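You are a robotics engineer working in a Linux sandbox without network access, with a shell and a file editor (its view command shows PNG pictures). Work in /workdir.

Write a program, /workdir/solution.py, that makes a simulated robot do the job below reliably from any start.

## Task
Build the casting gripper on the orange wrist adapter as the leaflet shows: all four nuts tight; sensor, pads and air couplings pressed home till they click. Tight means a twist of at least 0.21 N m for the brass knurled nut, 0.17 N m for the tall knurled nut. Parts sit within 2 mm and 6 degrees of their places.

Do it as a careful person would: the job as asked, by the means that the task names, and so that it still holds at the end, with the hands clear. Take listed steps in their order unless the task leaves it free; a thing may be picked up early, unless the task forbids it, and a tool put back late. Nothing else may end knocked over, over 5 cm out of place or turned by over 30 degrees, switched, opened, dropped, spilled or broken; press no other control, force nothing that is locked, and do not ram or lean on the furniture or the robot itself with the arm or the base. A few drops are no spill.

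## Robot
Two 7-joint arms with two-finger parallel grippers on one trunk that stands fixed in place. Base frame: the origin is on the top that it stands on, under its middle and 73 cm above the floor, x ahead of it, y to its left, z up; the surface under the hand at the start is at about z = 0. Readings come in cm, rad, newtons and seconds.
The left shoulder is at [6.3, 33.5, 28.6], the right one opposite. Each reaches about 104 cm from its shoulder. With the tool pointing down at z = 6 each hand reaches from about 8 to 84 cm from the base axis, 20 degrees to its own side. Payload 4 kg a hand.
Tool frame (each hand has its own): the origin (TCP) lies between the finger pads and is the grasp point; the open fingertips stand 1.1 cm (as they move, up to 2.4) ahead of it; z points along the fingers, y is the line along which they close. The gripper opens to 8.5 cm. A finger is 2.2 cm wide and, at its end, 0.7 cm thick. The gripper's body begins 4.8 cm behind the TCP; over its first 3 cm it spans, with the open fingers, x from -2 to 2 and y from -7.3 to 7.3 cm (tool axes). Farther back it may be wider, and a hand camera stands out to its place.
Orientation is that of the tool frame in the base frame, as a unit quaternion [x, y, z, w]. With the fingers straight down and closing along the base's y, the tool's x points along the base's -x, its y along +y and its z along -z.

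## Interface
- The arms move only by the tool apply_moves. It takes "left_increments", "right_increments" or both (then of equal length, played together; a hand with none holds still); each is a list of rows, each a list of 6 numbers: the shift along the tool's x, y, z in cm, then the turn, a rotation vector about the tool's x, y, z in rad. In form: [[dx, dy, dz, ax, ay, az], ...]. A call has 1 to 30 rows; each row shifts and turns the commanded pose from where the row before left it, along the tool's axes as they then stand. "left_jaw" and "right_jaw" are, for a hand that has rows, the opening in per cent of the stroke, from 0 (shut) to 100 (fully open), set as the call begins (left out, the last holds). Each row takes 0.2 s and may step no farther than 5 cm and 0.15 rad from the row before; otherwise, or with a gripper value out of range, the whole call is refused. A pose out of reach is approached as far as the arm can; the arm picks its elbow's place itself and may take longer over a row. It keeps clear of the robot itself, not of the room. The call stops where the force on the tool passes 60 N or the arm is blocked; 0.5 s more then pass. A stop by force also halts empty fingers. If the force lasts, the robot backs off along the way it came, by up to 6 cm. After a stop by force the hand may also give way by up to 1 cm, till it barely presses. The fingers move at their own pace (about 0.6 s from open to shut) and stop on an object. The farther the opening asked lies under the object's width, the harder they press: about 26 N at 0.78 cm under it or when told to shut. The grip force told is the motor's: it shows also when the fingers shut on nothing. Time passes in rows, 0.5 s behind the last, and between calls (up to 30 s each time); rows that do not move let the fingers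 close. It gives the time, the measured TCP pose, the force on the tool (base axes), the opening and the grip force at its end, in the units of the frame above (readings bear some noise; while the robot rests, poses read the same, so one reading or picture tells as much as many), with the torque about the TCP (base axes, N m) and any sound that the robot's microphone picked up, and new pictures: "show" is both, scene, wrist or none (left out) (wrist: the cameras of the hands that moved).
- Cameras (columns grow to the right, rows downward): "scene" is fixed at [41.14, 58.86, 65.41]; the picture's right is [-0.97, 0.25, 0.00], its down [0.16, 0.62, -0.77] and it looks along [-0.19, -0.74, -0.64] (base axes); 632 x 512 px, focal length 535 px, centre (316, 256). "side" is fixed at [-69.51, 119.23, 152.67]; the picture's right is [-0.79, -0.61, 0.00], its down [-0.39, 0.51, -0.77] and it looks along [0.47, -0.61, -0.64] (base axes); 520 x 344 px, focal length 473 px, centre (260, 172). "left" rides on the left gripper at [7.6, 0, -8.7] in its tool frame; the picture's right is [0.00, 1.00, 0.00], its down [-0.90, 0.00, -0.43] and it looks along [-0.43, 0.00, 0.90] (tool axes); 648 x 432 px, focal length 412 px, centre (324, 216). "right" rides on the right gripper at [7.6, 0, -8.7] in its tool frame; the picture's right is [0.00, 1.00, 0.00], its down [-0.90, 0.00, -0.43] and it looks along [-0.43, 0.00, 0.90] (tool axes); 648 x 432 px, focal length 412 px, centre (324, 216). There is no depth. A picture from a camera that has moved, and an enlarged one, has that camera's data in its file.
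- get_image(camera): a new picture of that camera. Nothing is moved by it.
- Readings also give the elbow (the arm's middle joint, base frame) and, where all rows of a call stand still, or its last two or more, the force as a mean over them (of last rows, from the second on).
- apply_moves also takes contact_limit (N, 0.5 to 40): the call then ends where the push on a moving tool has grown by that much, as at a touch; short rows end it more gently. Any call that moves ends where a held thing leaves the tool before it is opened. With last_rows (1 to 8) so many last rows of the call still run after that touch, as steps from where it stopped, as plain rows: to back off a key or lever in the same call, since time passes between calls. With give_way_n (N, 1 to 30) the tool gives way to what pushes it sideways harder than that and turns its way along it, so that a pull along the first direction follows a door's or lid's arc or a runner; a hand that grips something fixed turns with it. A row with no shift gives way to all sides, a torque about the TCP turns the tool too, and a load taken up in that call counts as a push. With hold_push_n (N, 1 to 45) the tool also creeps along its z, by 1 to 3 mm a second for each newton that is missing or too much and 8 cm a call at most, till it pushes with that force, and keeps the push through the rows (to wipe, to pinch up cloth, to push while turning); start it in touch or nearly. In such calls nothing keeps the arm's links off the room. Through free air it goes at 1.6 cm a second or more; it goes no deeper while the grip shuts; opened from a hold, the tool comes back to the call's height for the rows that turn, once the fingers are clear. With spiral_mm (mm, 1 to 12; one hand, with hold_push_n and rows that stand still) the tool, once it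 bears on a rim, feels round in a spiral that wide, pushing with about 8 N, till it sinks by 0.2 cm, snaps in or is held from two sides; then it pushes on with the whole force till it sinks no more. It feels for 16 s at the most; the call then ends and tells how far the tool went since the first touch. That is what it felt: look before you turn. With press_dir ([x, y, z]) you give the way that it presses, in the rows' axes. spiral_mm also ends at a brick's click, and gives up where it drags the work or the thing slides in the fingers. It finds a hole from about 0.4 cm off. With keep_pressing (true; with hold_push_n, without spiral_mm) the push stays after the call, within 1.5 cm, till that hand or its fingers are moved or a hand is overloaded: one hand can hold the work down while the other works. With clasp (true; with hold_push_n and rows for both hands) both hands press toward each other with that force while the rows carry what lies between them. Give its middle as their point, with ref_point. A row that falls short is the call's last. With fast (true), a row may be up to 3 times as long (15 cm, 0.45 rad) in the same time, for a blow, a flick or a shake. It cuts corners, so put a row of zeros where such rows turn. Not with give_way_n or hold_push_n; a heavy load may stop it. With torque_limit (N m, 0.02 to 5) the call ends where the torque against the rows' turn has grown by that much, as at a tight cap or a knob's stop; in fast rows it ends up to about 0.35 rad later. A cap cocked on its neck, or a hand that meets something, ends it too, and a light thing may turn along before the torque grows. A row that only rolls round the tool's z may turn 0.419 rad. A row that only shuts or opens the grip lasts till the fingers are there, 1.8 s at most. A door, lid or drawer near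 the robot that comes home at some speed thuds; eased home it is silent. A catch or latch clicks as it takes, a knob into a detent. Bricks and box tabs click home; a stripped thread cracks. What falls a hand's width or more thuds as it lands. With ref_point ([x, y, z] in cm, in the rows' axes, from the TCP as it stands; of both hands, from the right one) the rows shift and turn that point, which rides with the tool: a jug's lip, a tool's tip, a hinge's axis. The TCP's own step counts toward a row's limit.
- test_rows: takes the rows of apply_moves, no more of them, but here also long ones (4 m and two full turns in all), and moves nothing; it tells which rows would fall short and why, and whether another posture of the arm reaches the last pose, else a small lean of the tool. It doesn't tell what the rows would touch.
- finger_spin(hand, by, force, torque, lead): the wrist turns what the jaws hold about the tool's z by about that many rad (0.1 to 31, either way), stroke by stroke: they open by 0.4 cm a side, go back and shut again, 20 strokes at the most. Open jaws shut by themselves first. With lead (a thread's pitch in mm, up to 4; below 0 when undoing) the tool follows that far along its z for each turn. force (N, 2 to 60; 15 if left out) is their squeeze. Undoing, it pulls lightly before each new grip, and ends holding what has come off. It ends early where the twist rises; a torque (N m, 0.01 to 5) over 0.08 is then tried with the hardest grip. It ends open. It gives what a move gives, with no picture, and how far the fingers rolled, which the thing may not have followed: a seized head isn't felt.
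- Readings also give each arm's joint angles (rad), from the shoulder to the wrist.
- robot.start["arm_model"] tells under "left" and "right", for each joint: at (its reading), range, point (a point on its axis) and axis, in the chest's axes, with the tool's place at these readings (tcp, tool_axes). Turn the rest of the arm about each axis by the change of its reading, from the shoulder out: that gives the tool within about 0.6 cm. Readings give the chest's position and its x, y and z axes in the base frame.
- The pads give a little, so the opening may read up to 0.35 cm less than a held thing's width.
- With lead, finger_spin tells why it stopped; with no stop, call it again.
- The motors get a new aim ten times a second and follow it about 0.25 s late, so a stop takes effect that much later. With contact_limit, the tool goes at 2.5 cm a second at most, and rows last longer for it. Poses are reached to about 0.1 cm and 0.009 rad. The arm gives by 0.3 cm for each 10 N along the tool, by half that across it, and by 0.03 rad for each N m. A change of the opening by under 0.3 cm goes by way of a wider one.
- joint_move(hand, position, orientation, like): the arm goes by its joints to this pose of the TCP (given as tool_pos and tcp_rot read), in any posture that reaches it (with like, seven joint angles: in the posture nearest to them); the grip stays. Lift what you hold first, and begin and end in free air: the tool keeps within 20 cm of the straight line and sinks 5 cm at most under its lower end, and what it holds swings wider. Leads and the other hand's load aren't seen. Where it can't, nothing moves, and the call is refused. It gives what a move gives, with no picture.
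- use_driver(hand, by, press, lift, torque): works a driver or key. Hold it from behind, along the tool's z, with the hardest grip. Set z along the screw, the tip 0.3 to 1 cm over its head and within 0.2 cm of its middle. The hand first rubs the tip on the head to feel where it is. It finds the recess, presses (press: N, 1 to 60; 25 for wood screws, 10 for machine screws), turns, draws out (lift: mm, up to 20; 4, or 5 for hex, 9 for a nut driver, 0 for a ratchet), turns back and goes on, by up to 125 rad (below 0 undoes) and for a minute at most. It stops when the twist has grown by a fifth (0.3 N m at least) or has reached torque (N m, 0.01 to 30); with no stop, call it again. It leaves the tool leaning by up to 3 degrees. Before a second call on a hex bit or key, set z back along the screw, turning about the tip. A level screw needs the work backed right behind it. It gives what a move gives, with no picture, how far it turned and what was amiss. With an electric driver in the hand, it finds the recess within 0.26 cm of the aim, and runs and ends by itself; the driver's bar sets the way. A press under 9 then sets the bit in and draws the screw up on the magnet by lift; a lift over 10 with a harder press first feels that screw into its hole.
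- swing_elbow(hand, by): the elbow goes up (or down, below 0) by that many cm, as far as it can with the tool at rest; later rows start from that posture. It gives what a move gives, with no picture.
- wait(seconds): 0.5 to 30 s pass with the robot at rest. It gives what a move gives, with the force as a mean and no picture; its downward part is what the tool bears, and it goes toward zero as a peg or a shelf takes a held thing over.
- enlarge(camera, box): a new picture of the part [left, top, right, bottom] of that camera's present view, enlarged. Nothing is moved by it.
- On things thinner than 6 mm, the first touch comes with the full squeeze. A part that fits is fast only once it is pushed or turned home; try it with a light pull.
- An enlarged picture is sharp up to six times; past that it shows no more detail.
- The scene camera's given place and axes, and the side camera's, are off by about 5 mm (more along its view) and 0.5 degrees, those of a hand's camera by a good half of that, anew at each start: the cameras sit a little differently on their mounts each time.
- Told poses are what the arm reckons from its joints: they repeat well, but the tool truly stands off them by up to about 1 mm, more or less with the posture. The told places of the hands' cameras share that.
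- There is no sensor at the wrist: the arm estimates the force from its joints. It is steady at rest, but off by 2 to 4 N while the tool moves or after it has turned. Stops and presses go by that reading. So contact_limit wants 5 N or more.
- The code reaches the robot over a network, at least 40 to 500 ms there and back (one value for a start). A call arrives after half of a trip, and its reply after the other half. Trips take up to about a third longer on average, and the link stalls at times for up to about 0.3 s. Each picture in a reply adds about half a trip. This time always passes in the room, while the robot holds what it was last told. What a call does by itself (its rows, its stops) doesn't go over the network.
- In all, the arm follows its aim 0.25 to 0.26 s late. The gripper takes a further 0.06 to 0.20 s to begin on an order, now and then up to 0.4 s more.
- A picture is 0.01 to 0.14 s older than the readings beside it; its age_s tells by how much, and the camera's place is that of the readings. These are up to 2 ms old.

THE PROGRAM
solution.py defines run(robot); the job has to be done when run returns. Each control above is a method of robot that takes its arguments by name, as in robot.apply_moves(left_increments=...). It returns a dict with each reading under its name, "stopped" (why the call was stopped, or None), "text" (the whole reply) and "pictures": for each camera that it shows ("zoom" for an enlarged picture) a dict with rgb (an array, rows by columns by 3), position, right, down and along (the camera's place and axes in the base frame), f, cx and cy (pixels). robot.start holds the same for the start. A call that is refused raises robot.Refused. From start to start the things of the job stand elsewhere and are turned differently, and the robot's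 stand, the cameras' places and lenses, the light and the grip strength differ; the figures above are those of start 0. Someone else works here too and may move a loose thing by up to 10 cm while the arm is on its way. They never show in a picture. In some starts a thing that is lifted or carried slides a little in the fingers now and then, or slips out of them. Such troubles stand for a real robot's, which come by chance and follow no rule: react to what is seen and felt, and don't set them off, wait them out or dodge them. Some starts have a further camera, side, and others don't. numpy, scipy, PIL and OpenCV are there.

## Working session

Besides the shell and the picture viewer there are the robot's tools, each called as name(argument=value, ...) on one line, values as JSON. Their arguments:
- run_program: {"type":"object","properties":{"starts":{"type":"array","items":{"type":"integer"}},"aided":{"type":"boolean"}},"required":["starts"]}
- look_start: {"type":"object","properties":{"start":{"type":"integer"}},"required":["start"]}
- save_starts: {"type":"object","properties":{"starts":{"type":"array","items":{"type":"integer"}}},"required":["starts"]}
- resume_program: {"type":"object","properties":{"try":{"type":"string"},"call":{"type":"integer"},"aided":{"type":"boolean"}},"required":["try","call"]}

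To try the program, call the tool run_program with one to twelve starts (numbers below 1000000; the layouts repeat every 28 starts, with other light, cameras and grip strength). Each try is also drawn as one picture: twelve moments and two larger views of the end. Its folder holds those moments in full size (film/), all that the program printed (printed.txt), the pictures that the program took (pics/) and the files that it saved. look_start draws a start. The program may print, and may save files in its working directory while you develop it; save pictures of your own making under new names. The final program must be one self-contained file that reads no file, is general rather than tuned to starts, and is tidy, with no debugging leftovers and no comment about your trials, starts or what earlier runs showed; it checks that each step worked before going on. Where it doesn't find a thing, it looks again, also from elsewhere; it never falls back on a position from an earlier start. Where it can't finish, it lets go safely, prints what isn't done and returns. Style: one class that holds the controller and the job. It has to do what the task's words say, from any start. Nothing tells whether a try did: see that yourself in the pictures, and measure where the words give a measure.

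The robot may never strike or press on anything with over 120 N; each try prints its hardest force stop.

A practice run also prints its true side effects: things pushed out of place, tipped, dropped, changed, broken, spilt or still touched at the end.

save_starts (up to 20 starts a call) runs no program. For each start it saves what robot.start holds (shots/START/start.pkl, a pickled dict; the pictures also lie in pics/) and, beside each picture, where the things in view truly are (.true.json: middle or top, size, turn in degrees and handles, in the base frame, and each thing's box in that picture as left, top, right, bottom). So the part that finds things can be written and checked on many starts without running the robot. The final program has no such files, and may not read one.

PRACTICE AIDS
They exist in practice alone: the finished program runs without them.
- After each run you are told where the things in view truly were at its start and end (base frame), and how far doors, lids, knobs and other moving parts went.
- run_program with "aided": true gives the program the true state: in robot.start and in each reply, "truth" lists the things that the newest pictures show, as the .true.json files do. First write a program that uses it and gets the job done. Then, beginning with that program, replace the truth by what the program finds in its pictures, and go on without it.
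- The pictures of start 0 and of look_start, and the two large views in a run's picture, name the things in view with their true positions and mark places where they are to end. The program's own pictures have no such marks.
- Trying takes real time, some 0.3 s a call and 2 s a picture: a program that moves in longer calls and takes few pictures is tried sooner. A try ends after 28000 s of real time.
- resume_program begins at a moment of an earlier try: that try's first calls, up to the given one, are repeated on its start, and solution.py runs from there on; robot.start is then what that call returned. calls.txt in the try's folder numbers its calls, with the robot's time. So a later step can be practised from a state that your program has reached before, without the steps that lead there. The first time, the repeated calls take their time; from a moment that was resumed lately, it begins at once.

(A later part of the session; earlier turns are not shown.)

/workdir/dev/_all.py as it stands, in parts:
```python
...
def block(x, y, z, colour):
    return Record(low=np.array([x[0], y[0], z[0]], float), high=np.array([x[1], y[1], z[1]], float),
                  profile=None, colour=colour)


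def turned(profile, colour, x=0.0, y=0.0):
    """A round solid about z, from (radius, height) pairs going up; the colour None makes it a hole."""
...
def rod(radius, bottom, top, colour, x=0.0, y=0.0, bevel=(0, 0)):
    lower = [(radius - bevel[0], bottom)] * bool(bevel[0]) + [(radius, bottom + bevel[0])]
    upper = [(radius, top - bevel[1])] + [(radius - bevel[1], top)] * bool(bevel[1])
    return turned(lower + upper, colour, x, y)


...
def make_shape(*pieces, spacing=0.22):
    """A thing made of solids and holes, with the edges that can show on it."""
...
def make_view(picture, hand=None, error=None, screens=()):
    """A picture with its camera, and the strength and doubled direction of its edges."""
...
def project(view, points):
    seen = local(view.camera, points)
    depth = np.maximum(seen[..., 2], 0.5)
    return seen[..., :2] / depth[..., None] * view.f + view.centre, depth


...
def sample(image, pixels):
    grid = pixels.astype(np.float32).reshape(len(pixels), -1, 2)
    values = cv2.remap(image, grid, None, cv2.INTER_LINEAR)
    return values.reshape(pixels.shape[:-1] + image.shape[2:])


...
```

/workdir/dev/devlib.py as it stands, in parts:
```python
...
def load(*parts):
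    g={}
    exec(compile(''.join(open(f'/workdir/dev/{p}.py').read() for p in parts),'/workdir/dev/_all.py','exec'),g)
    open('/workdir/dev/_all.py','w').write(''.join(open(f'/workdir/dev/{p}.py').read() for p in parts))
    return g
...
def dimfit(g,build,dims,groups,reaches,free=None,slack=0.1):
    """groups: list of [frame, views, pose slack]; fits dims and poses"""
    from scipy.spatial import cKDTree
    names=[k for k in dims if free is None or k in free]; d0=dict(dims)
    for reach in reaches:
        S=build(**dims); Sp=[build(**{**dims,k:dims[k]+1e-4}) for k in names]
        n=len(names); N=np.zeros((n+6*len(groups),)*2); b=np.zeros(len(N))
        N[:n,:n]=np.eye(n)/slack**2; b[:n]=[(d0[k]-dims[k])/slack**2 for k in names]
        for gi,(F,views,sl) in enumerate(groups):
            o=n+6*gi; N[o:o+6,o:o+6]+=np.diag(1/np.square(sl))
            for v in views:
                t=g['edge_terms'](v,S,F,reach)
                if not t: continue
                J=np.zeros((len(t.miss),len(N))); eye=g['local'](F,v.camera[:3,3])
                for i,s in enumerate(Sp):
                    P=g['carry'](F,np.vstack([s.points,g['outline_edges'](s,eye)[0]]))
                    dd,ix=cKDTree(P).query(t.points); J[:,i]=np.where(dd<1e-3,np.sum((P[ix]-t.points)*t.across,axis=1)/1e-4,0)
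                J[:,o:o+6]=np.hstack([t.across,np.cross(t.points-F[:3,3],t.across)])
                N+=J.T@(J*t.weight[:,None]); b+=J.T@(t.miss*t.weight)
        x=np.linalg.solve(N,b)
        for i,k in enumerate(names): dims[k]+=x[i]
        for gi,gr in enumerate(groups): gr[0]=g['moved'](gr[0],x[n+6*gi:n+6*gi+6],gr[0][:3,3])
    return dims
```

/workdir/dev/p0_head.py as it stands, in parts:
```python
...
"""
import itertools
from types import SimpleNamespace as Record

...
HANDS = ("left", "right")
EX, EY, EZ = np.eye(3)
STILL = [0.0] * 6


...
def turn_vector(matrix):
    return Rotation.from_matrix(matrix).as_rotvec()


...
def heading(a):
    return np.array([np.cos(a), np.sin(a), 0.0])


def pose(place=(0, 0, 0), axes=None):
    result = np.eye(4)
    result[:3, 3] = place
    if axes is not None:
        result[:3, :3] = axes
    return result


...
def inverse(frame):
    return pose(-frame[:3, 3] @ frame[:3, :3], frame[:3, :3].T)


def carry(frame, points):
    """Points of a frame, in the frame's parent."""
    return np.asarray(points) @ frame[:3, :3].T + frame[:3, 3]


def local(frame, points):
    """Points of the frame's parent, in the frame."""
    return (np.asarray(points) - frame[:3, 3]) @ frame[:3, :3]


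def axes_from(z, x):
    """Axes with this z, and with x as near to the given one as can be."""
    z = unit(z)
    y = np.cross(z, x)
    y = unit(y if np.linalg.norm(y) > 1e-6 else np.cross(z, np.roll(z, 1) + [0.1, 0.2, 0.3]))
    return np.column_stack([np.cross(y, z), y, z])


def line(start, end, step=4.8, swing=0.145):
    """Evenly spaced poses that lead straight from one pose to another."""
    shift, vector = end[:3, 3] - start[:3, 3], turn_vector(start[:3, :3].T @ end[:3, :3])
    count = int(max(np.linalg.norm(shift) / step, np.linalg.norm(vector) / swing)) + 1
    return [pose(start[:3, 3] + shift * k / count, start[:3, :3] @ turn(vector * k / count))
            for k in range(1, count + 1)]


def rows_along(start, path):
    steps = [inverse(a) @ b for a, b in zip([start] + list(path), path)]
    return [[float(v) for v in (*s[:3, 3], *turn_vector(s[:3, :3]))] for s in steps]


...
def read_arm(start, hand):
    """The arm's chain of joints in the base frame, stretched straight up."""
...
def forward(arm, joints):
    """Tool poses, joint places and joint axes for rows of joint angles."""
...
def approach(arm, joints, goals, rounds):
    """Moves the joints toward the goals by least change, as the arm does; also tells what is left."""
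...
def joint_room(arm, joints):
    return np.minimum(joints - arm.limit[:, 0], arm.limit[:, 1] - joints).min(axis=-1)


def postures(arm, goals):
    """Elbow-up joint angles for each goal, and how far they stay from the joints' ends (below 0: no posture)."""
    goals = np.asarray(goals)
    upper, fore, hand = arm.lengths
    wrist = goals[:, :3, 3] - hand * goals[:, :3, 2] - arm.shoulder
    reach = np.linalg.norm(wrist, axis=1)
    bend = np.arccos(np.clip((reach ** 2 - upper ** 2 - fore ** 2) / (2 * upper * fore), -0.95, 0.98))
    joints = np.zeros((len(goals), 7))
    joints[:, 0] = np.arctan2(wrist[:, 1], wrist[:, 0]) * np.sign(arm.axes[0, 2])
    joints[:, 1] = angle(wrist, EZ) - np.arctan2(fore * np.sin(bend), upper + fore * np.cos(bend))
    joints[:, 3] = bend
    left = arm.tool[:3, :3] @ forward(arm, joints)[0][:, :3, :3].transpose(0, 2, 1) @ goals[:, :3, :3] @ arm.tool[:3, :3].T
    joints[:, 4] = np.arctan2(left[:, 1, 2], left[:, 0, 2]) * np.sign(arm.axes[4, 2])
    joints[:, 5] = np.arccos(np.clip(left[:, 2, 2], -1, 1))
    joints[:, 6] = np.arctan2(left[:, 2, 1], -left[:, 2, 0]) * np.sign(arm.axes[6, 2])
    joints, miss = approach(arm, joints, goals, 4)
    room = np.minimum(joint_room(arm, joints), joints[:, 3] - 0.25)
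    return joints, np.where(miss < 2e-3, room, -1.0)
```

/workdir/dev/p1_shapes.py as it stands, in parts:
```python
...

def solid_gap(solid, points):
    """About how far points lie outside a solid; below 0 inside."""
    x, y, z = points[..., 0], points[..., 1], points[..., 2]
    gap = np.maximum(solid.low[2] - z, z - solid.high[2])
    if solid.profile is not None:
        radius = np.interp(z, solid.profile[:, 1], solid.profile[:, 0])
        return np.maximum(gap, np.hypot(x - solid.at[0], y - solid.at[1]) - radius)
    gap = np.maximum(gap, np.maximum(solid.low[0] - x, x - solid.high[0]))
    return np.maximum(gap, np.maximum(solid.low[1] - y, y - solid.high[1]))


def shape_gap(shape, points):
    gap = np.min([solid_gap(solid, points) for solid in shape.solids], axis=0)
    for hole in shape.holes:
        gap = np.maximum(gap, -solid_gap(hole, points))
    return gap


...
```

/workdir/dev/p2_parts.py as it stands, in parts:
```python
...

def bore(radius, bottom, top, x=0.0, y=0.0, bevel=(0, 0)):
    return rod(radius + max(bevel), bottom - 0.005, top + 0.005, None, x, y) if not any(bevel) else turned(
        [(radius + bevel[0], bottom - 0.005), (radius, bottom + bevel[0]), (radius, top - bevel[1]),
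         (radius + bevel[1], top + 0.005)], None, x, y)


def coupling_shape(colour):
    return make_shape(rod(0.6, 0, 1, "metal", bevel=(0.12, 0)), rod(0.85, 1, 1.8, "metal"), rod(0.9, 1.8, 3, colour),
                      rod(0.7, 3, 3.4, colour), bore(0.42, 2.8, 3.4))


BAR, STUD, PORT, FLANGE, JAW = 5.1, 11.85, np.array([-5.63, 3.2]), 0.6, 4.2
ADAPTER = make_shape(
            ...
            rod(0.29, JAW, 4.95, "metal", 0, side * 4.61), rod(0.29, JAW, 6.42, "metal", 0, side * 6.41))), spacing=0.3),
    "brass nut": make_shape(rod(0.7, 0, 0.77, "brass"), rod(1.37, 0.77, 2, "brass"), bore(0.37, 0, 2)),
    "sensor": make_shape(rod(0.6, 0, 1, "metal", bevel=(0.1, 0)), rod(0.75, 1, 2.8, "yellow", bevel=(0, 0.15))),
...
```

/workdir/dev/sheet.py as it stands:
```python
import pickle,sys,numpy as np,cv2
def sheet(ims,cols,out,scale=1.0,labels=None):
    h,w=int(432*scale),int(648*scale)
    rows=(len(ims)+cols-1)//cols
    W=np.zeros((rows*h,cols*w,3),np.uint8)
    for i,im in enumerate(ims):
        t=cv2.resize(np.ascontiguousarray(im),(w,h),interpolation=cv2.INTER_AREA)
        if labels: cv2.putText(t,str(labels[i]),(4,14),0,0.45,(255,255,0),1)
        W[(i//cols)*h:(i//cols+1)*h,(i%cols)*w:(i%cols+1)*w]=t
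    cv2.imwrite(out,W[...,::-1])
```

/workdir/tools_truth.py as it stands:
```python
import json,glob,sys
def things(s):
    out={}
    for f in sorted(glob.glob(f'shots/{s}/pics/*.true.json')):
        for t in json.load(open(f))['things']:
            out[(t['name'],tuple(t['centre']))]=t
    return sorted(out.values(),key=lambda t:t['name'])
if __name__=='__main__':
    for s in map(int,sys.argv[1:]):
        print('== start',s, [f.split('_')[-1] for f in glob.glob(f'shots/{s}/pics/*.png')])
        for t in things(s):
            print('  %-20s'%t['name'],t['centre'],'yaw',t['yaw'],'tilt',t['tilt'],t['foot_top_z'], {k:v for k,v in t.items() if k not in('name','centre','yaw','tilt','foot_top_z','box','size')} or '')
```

```bash
cd /workdir; python3 - <<'E'
s=open('dev/p2_parts.py').read()
a=s.index('def bore'); b=s.index('def coupling_shape')
s=s[:a]+'''def bore(radius, bottom, top, x=0.0, y=0.0, flare=0.0):
    ends = [(radius + flare, bottom - 0.005), (radius + flare, top + 0.005)]
    return turned([ends[0], *[(radius, bottom + flare), (radius, top - flare)] * bool(flare), ends[1]], None, x, y)


'''+s[b:]
a=s.index('BAR, STUD'); b=s.index('    "brass nut"')
s=s[:a]+'''BAR, STUD, PORT, FLANGE, JAW = 5.2, 11.8, np.array([-5.6, 3.2]), 0.68, 4.2
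ADAPTER = make_shape(
    block((-7.45, 7.45), (-8.45, 8.45), (0, 0.83), "orange"), rod(5.6, 0.83, 3.2, "orange", bevel=(0, 0.3)),
    rod(4.5, 3.2, 3.84, "metal"), block((-3, 3), (-13.8, 13.8), (3.84, BAR), "metal"), bore(1.31, BAR - 0.6, BAR),
    block((-7.98, -3), (-5.47, 5.47), (3.3, BAR), "black"),
    *(piece for side, colour in ((1, "blue"), (-1, "red")) for piece in (
        rod(0.29, BAR, 7.25, "metal", 0, side * STUD), rod(1.32, BAR - 0.5, BAR + 0.004, colour, *PORT * [1, side]),
        bore(0.63, BAR - 1.1, BAR + 0.004, *PORT * [1, side]))), spacing=0.35)
BOARD = make_shape(block((-12, 12), (-7.5, 7.5), (0, 1.5), "board"), spacing=0.3)
SHAPES = {
    "ring": make_shape(rod(1.24, 0, 1.24, "brass", bevel=(0.1, 0.1)), bore(0.79, 0, 1.24, flare=0.1)),
    "body": make_shape(
        block((-2, 2), (-13, 13), (0, FLANGE), "blue"), block((-2.2, 2.2), (-8, 8), (FLANGE, 3.4), "blue"),
        rod(1.16, 2.9, 3.404, "yellow"), bore(0.62, 2.4, 3.404),
        *(piece for side in (1, -1) for piece in (
            bore(0.33, 0, FLANGE, 0, side * STUD), block((-1.39, 1.39), sorted((side * 1.83, side * 7.78)), (3.4, JAW), "metal"),
            rod(0.29, JAW, 4.96, "metal", 0, side * 4.6), rod(0.29, JAW, 6.4, "metal", 0, side * 6.4))), spacing=0.3),
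'''+s[b:]
open('dev/p2_parts.py','w').write(s)
E
cat > /tmp/a.py <<'E'
import sys; sys.path.insert(0,'dev'); sys.path.insert(0,'.')
from devlib import *
from tools_truth import things
g=load('p0_head','p1_shapes','p2_parts','p3_vision','p4_space'); globals().update(g)
ims=[];lab=[]
for s in range(40):
    st=pickle.load(open(f'shots/{s}/start.pkl','rb')); votes=np.zeros((60,240),np.float32)
    gx,gy=np.meshgrid(np.arange(5,65.),np.arange(-120,120.),indexing='ij'); P=np.dstack([gx,gy,np.ones_like(gx)])
    for k,p in st['pictures'].items():
        v=make_view(p); t=v.tones-np.median(v.tones,axis=(0,1)); hue=np.degrees(np.arctan2(t[...,2],t[...,1])); sat=np.hypot(t[...,1],t[...,2])
        m=((hue>42)&(hue<66)&(sat>.35)).astype(np.float32); px,d=project(v,P); votes+=sample(m,px)
    sc=cv2.blur(np.minimum(votes,2)**2,(17,17)); i=np.unravel_index(sc.argmax(),sc.shape); A=P[i]
    print(s,A[:2],sc.max().round(2),end=' | ')
    if s in(2,9,16,4):
        v=make_view(st['pictures']['side' if 'side' in st['pictures'] else 'scene']); im=v.rgb.copy()
        for q in np.vstack([np.linspace([-6,A[1]-60.6,0],[A[0]+38,A[1]-60.6,0],30),np.linspace([A[0]+38,A[1]-60.6,0],[A[0]+38,A[1]+60,0],40),[A]]): cv2.circle(im,tuple(project(v,q)[0].astype(int).tolist()),1,(255,0,0),-1)
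        ims.append(im);lab.append(s)
sheet(ims,2,'pics/a.png',0.9,lab)
E
python3 /tmp/a.py
```

```text
0 [ 35. -17.] 1.25 | 1 [ 35. -27.] 1.22 | 2 [ 35. -48.] 0.89 | 3 [ 36. -18.] 1.03 | 4 [30.  7.] 0.82 | 5 [ 35. -59.] 1.06 | 6 [ 35. -38.] 1.23 | 7 [ 35. -38.] 1.2 | 8 [ 36. -18.] 1.04 | 9 [30. 17.] 1.06 | 10 [31. -3.] 1.0 | 11 [31.  7.] 0.51 | 12 [ 36. -29.] 1.32 | 13 [ 36. -28.] 1.47 | 14 [ 36. -18.] 1.32 | 15 [ 36. -53.] 0.92 | 16 [ 31. -48.] 0.92 | 17 [ 36. -27.] 0.9 | 18 [ 32. -48.] 1.03 | 19 [ 35. -47.] 0.92 | 20 [ 35. -58.] 1.15 | 21 [ 36. -18.] 1.33 | 22 [ 36. -48.] 0.95 | 23 [ 35. -53.] 0.9 | 24 [30. -3.] 1.11 | 25 [30.  7.] 1.04 | 26 [30.  7.] 0.8 | 27 [ 35. -32.] 0.61 | 28 [ 36. -17.] 1.29 | 29 [ 36. -27.] 1.25 | 30 [ 35. -47.] 0.72 | 31 [ 37. -17.] 0.94 | 32 [30.  7.] 0.84 | 33 [ 35. -56.] 0.74 | 34 [ 35. -38.] 0.95 | 35 [ 35. -38.] 1.18 | 36 [ 35. -18.] 1.32 | 37 [43. 18.] 0.71 | 38 [31. -3.] 1.04 | 39 [30.  7.] 0.74 | 
```

View /workdir/pics/a.png

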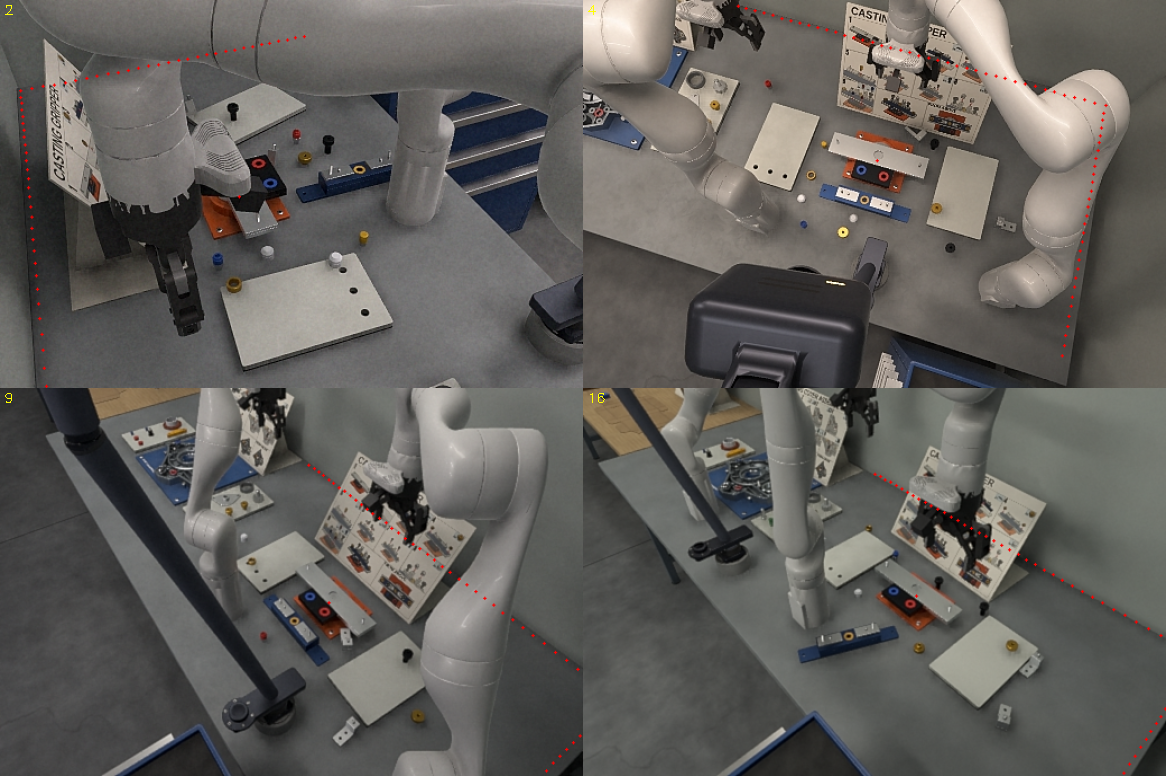

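```bash
cd /workdir
python3 - <<'E'
s=open('dev/p1_shapes.py').read()
a=s.index('def solid_gap'); b=s.index('def shape_gap')
s=s[:a]+'''def face_gaps(solid, points):
    x, y, z = points[..., 0], points[..., 1], points[..., 2]
    height = np.maximum(solid.low[2] - z, z - solid.high[2])
    if solid.profile is not None:
        return height, np.hypot(x - solid.at[0], y - solid.at[1]) - np.interp(z, solid.profile[:, 1], solid.profile[:, 0])
    return height, np.maximum(solid.low[0] - x, x - solid.high[0]), np.maximum(solid.low[1] - y, y - solid.high[1])


def solid_gap(solid, points):
    """About how far points lie outside a solid; below 0 inside."""
    return functools.reduce(np.maximum, face_gaps(solid, points))


def solid_distance(solid, points):
    gaps = np.array(face_gaps(solid, points))
    return np.linalg.norm(np.maximum(gaps, 0), axis=0) + np.minimum(gaps.max(axis=0), 0)


'''+s[b:]
open('dev/p1_shapes.py','w').write(s)
s=open('dev/p0_head.py').read()
s=s.replace("import itertools\n","import functools\nimport itertools\n")
s=s.replace('''STILL = [0.0] * 6
''','''OTHER = dict(zip(HANDS, HANDS[::-1]))
''').replace('''EX, EY, EZ = np.eye(3)
OTHER = dict(zip(HANDS, HANDS[::-1]))
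''','''OTHER = dict(zip(HANDS, HANDS[::-1]))
EX, EY, EZ = np.eye(3)
''')
s=s.replace('''    room = np.minimum(joint_room(arm, joints), joints[:, 3] - 0.25)
    return joints, np.where(miss < 2e-3, room, -1.0)
''','''    room = np.min([joint_room(arm, joints), joints[:, 3] - 0.35, joints[:, 5] - 0.3, 2.2 - np.abs(joints[:, 4])], axis=0)
    return joints, np.where(miss < 2e-3, room, -1.0)


def follow(arm, joints, path):
    """The joint angles that the arm passes along a path of poses, and the worst that it misses one by."""
    passed, worst = [np.asarray(joints)], 0.0
    for goal in path:
        reached, miss = approach(arm, passed[-1][None], goal[None], 3)
        passed, worst = passed + [reached[0]], max(worst, miss[0])
    return np.array(passed), worst


def sweep(arm, start, end):
    """The poses that the tool passes while all joints turn evenly, a row apart."""
    shares = np.linspace(0, 1, 25)
    tools = forward(arm, start + shares[:, None] * (end - start))[0]
    turns = np.linalg.norm(turn_vector(tools[1:, :3, :3] @ tools[:-1, :3, :3].transpose(0, 2, 1)), axis=1)
    rows = np.append(0, np.cumsum(np.maximum(np.linalg.norm(np.diff(tools[:, :3, 3], axis=0), axis=1) / 4.6, turns / 0.14)))
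    shares = np.interp(np.linspace(0, rows[-1], int(rows[-1]) + 2)[1:], rows, shares)
    return list(forward(arm, start + shares[:, None] * (end - start))[0])
''')
s=s.replace('''def rows_along(''','''def through(poses, **pace):
    """Poses that lead from the first of these through all the others."""
    return [step for start, end in zip(poses, poses[1:]) for step in line(start, end, **pace)]


def backed(frame, by):
    return frame @ pose((0, 0, -by))


def apart(a, b):
    """The distance between two poses, and the angle between them."""
    return np.linalg.norm(a[:3, 3] - b[:3, 3]), np.linalg.norm(turn_vector(a[:3, :3].T @ b[:3, :3]))


def rows_along(''')
open('dev/p0_head.py','w').write(s)
E
cat > dev/p4_space.py <<'E'


# ---------------------------------------------------------------- free space

CAMERA = pose((7.63, 0, -8.68), axes_from((-0.43, 0, 0.903), EY))
WIDE_OPEN = 8.5
FAR = 6.0


def fingertip(opening):
    """How far the fingertips stand ahead of the TCP."""
    return np.sqrt(5.7 ** 2 - (opening / 2 - 0.6) ** 2) - 3.3


def balls(start, end, radius, count):
    """A row of balls: (x, y, z, radius) for each."""
    return np.column_stack([np.linspace(start, end, count), np.full(count, radius)])


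@functools.lru_cache(maxsize=None)
def hand_balls(opening):
    """Balls that fill the hand, in the tool frame; all but the fingers' have a margin added."""
    y, z = opening / 2, fingertip(opening)
    knuckle = np.array([0, 6.1 - 0.05 * (4.25 - y) ** 2, -8.3 + 0.42 * (4.25 - y)])
    finger = np.vstack([*(balls((x, y + 0.35, z - 0.35), (x, y + 0.35, z - 3.4), 0.36, 6) for x in (-0.76, 0, 0.76)),
                        balls((0, y + 0.8, z - 1.35), (0, y + 0.8, z - 3.3), 0.78, 4),
                        *(balls((x, y + 2.1, z - 4.6), knuckle + x * EX, 1.1, 4) for x in (-0.5, 0.5)),
                        *(balls((x, y + 0.7, z - 4.6), (x, 1.4, -8), 1.0, 4) for x in (-1.1, 1.1))])
    return np.vstack([finger, finger * [1, -1, 1, 1], balls((0, -1.6, -7.3), (0, 1.6, -7.3), 2.7, 3),
                      balls((0, 0, -11.5), (0, 0, -27), 5.0, 5), balls((8.1, -0.6, -9.5), (8.1, 0.6, -9.5), 2.6, 2),
                      balls((-4.3, 0, -9.2), (-4.3, 0, -11.2), 2.7, 2), balls((6.3, -3.2, -15.7), (6.3, 3.2, -15.7), 2.9, 3)])


@functools.lru_cache(maxsize=None)
def finger_screen(opening):
    """The fingers as they block the hand camera's view, in the tool frame."""
    y, z = opening / 2, fingertip(opening)
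    return make_shape(*(block((-x, x), sorted((side * (y + near), side * (y + far))), (z - back, z - front), "hand")
                        for side in (1, -1) for x, near, far, back, front in
                        ((1.2, -0.05, 0.8, 4, -0.1), (1.0, 0.5, 1.75, 4, 0.5), (2.1, -0.4, 4.2, 9, 3.4))), spacing=4)


def placed(frames, group):
    """The balls of a group for each of the frames that carry it."""
    frames = np.asarray(frames)
    centres = group[:, :3] @ frames[:, :3, :3].transpose(0, 2, 1) + frames[:, None, :3, 3]
    return np.dstack([centres, np.broadcast_to(group[:, 3], centres.shape[:2])])


def link_balls(arm, joints):
    """Balls along the upper arm and the forearm, six each, for rows of joint angles."""
    shoulder, elbow, wrist = forward(arm, joints)[1][:, 1::2].transpose(1, 0, 2)
    centres = np.concatenate([np.linspace(shoulder, elbow, 7)[1:], np.linspace(elbow, wrist, 7)[1:]]).transpose(1, 0, 2)
    radii = [5.5, 5.5, 5.5, 5.5, 6.0, 6.8, 6.0, 5.0, 5.0, 5.0, 5.3, 5.8]
    return np.dstack([centres, np.broadcast_to(radii, centres.shape[:2])])


def column_balls(arm):
    """The part of an arm that stays where it is."""
    return np.vstack([balls(arm.shoulder * [1, 1, 0], arm.shoulder - 9 * EZ, 5.2, 7), [[*arm.shoulder, 7.0]]])


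MAST = np.vstack([balls((0, 0, 1), (0, 0, 5), 5.2, 3), balls((0, 0, 10), (-12, 0, 70), 2.4, 25),
                  *(balls((-10, y, 9.4), (6, y, 9.4), 1.9, 9) for y in (-1.4, 1.4))])


def gap_to_balls(groups, others):
    """For each group of balls, how far it stays from the others."""
    distances = cdist(groups[..., :3].reshape(-1, 3), others[:, :3]) - others[:, 3]
    return (distances.min(axis=1).reshape(groups.shape[:2]) - groups[..., 3]).min(axis=1)


def gap_to_things(groups, things):
    """For each group of balls, how far it stays from the things; FAR at the most."""
    centres, radii = groups[..., :3].reshape(-1, 3), groups[..., 3].ravel()
    gaps = np.full(len(centres), FAR)
    low, high = (centres - radii[:, None]).min(axis=0) - FAR, (centres + radii[:, None]).max(axis=0) + FAR
    for thing in things:
        middle = carry(thing.frame, thing.shape.middle)
        if np.linalg.norm(middle - np.clip(middle, low, high)) > thing.shape.radius:
            continue
        points = local(thing.frame, centres)
        near = np.flatnonzero(np.maximum(thing.shape.low - points, points - thing.shape.high).max(axis=1) - radii < gaps)
        for solid in thing.shape.solids:
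            gaps[near] = np.minimum(gaps[near], solid_distance(solid, points[near]) - radii[near])
    return gaps.reshape(groups.shape[:2]).min(axis=1)


def thing(shape, frame, kind=None):
    return Record(shape=shape, frame=frame, kind=kind)


def camera_pose(target, azimuth, elevation, distance):
    """The tool pose that lets its camera look at a target from that distance, with the picture's top toward azimuth."""
    along = heading(azimuth) * np.cos(elevation) - EZ * np.sin(elevation)
    return pose(target - distance * along, axes_from(along, heading(azimuth - np.pi / 2))) @ inverse(CAMERA)
E
sed -i 's/^from scipy.spatial import cKDTree/from scipy.spatial.distance import cdist/' dev/p0_head.py
cat > /tmp/a.py <<'E'
import sys; sys.path.insert(0,'dev')
from devlib import *
g=load('p0_head','p1_shapes','p2_parts','p3_vision','p4_space'); globals().update(g)
print(CAMERA); print(camera_pose(np.zeros(3),0,np.radians(64.5),20))
st=pickle.load(open('shots/0/start.pkl','rb')); a=read_arm(st,'left'); print(a.points,a.shoulder)
q=np.array([st['left_joint angles']]); print(forward(a,q)[1][0,1::2],st['left_elbow'])
E
python3 /tmp/a.py
```

```text
[[ 0.    -0.903 -0.43   7.63 ]
 [ 1.     0.     0.     0.   ]
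 [ 0.    -0.43   0.903 -8.68 ]
 [ 0.     0.     0.     1.   ]]
[[ 0.63   0.     0.777 -6.674]
 [ 0.    -1.     0.    -0.   ]
 [ 0.777  0.    -0.63   6.658]
 [ 0.     0.     0.     1.   ]]
[[  5.997  32.992  15.75 ]
 [  5.998  33.526  28.58 ]
 [  5.995  34.167  49.624]
 [  5.988  33.53   70.656]
 [  5.985  32.893  91.501]
 [  5.988  32.878 102.093]
 [  5.98   32.858 118.833]] [ 5.997 32.992 28.58 ]
[[ 6.266 33.453 28.58 ]
 [21.289 24.733 66.903]
 [45.74   5.036 68.602]] [21.3, 24.69, 66.91]
```

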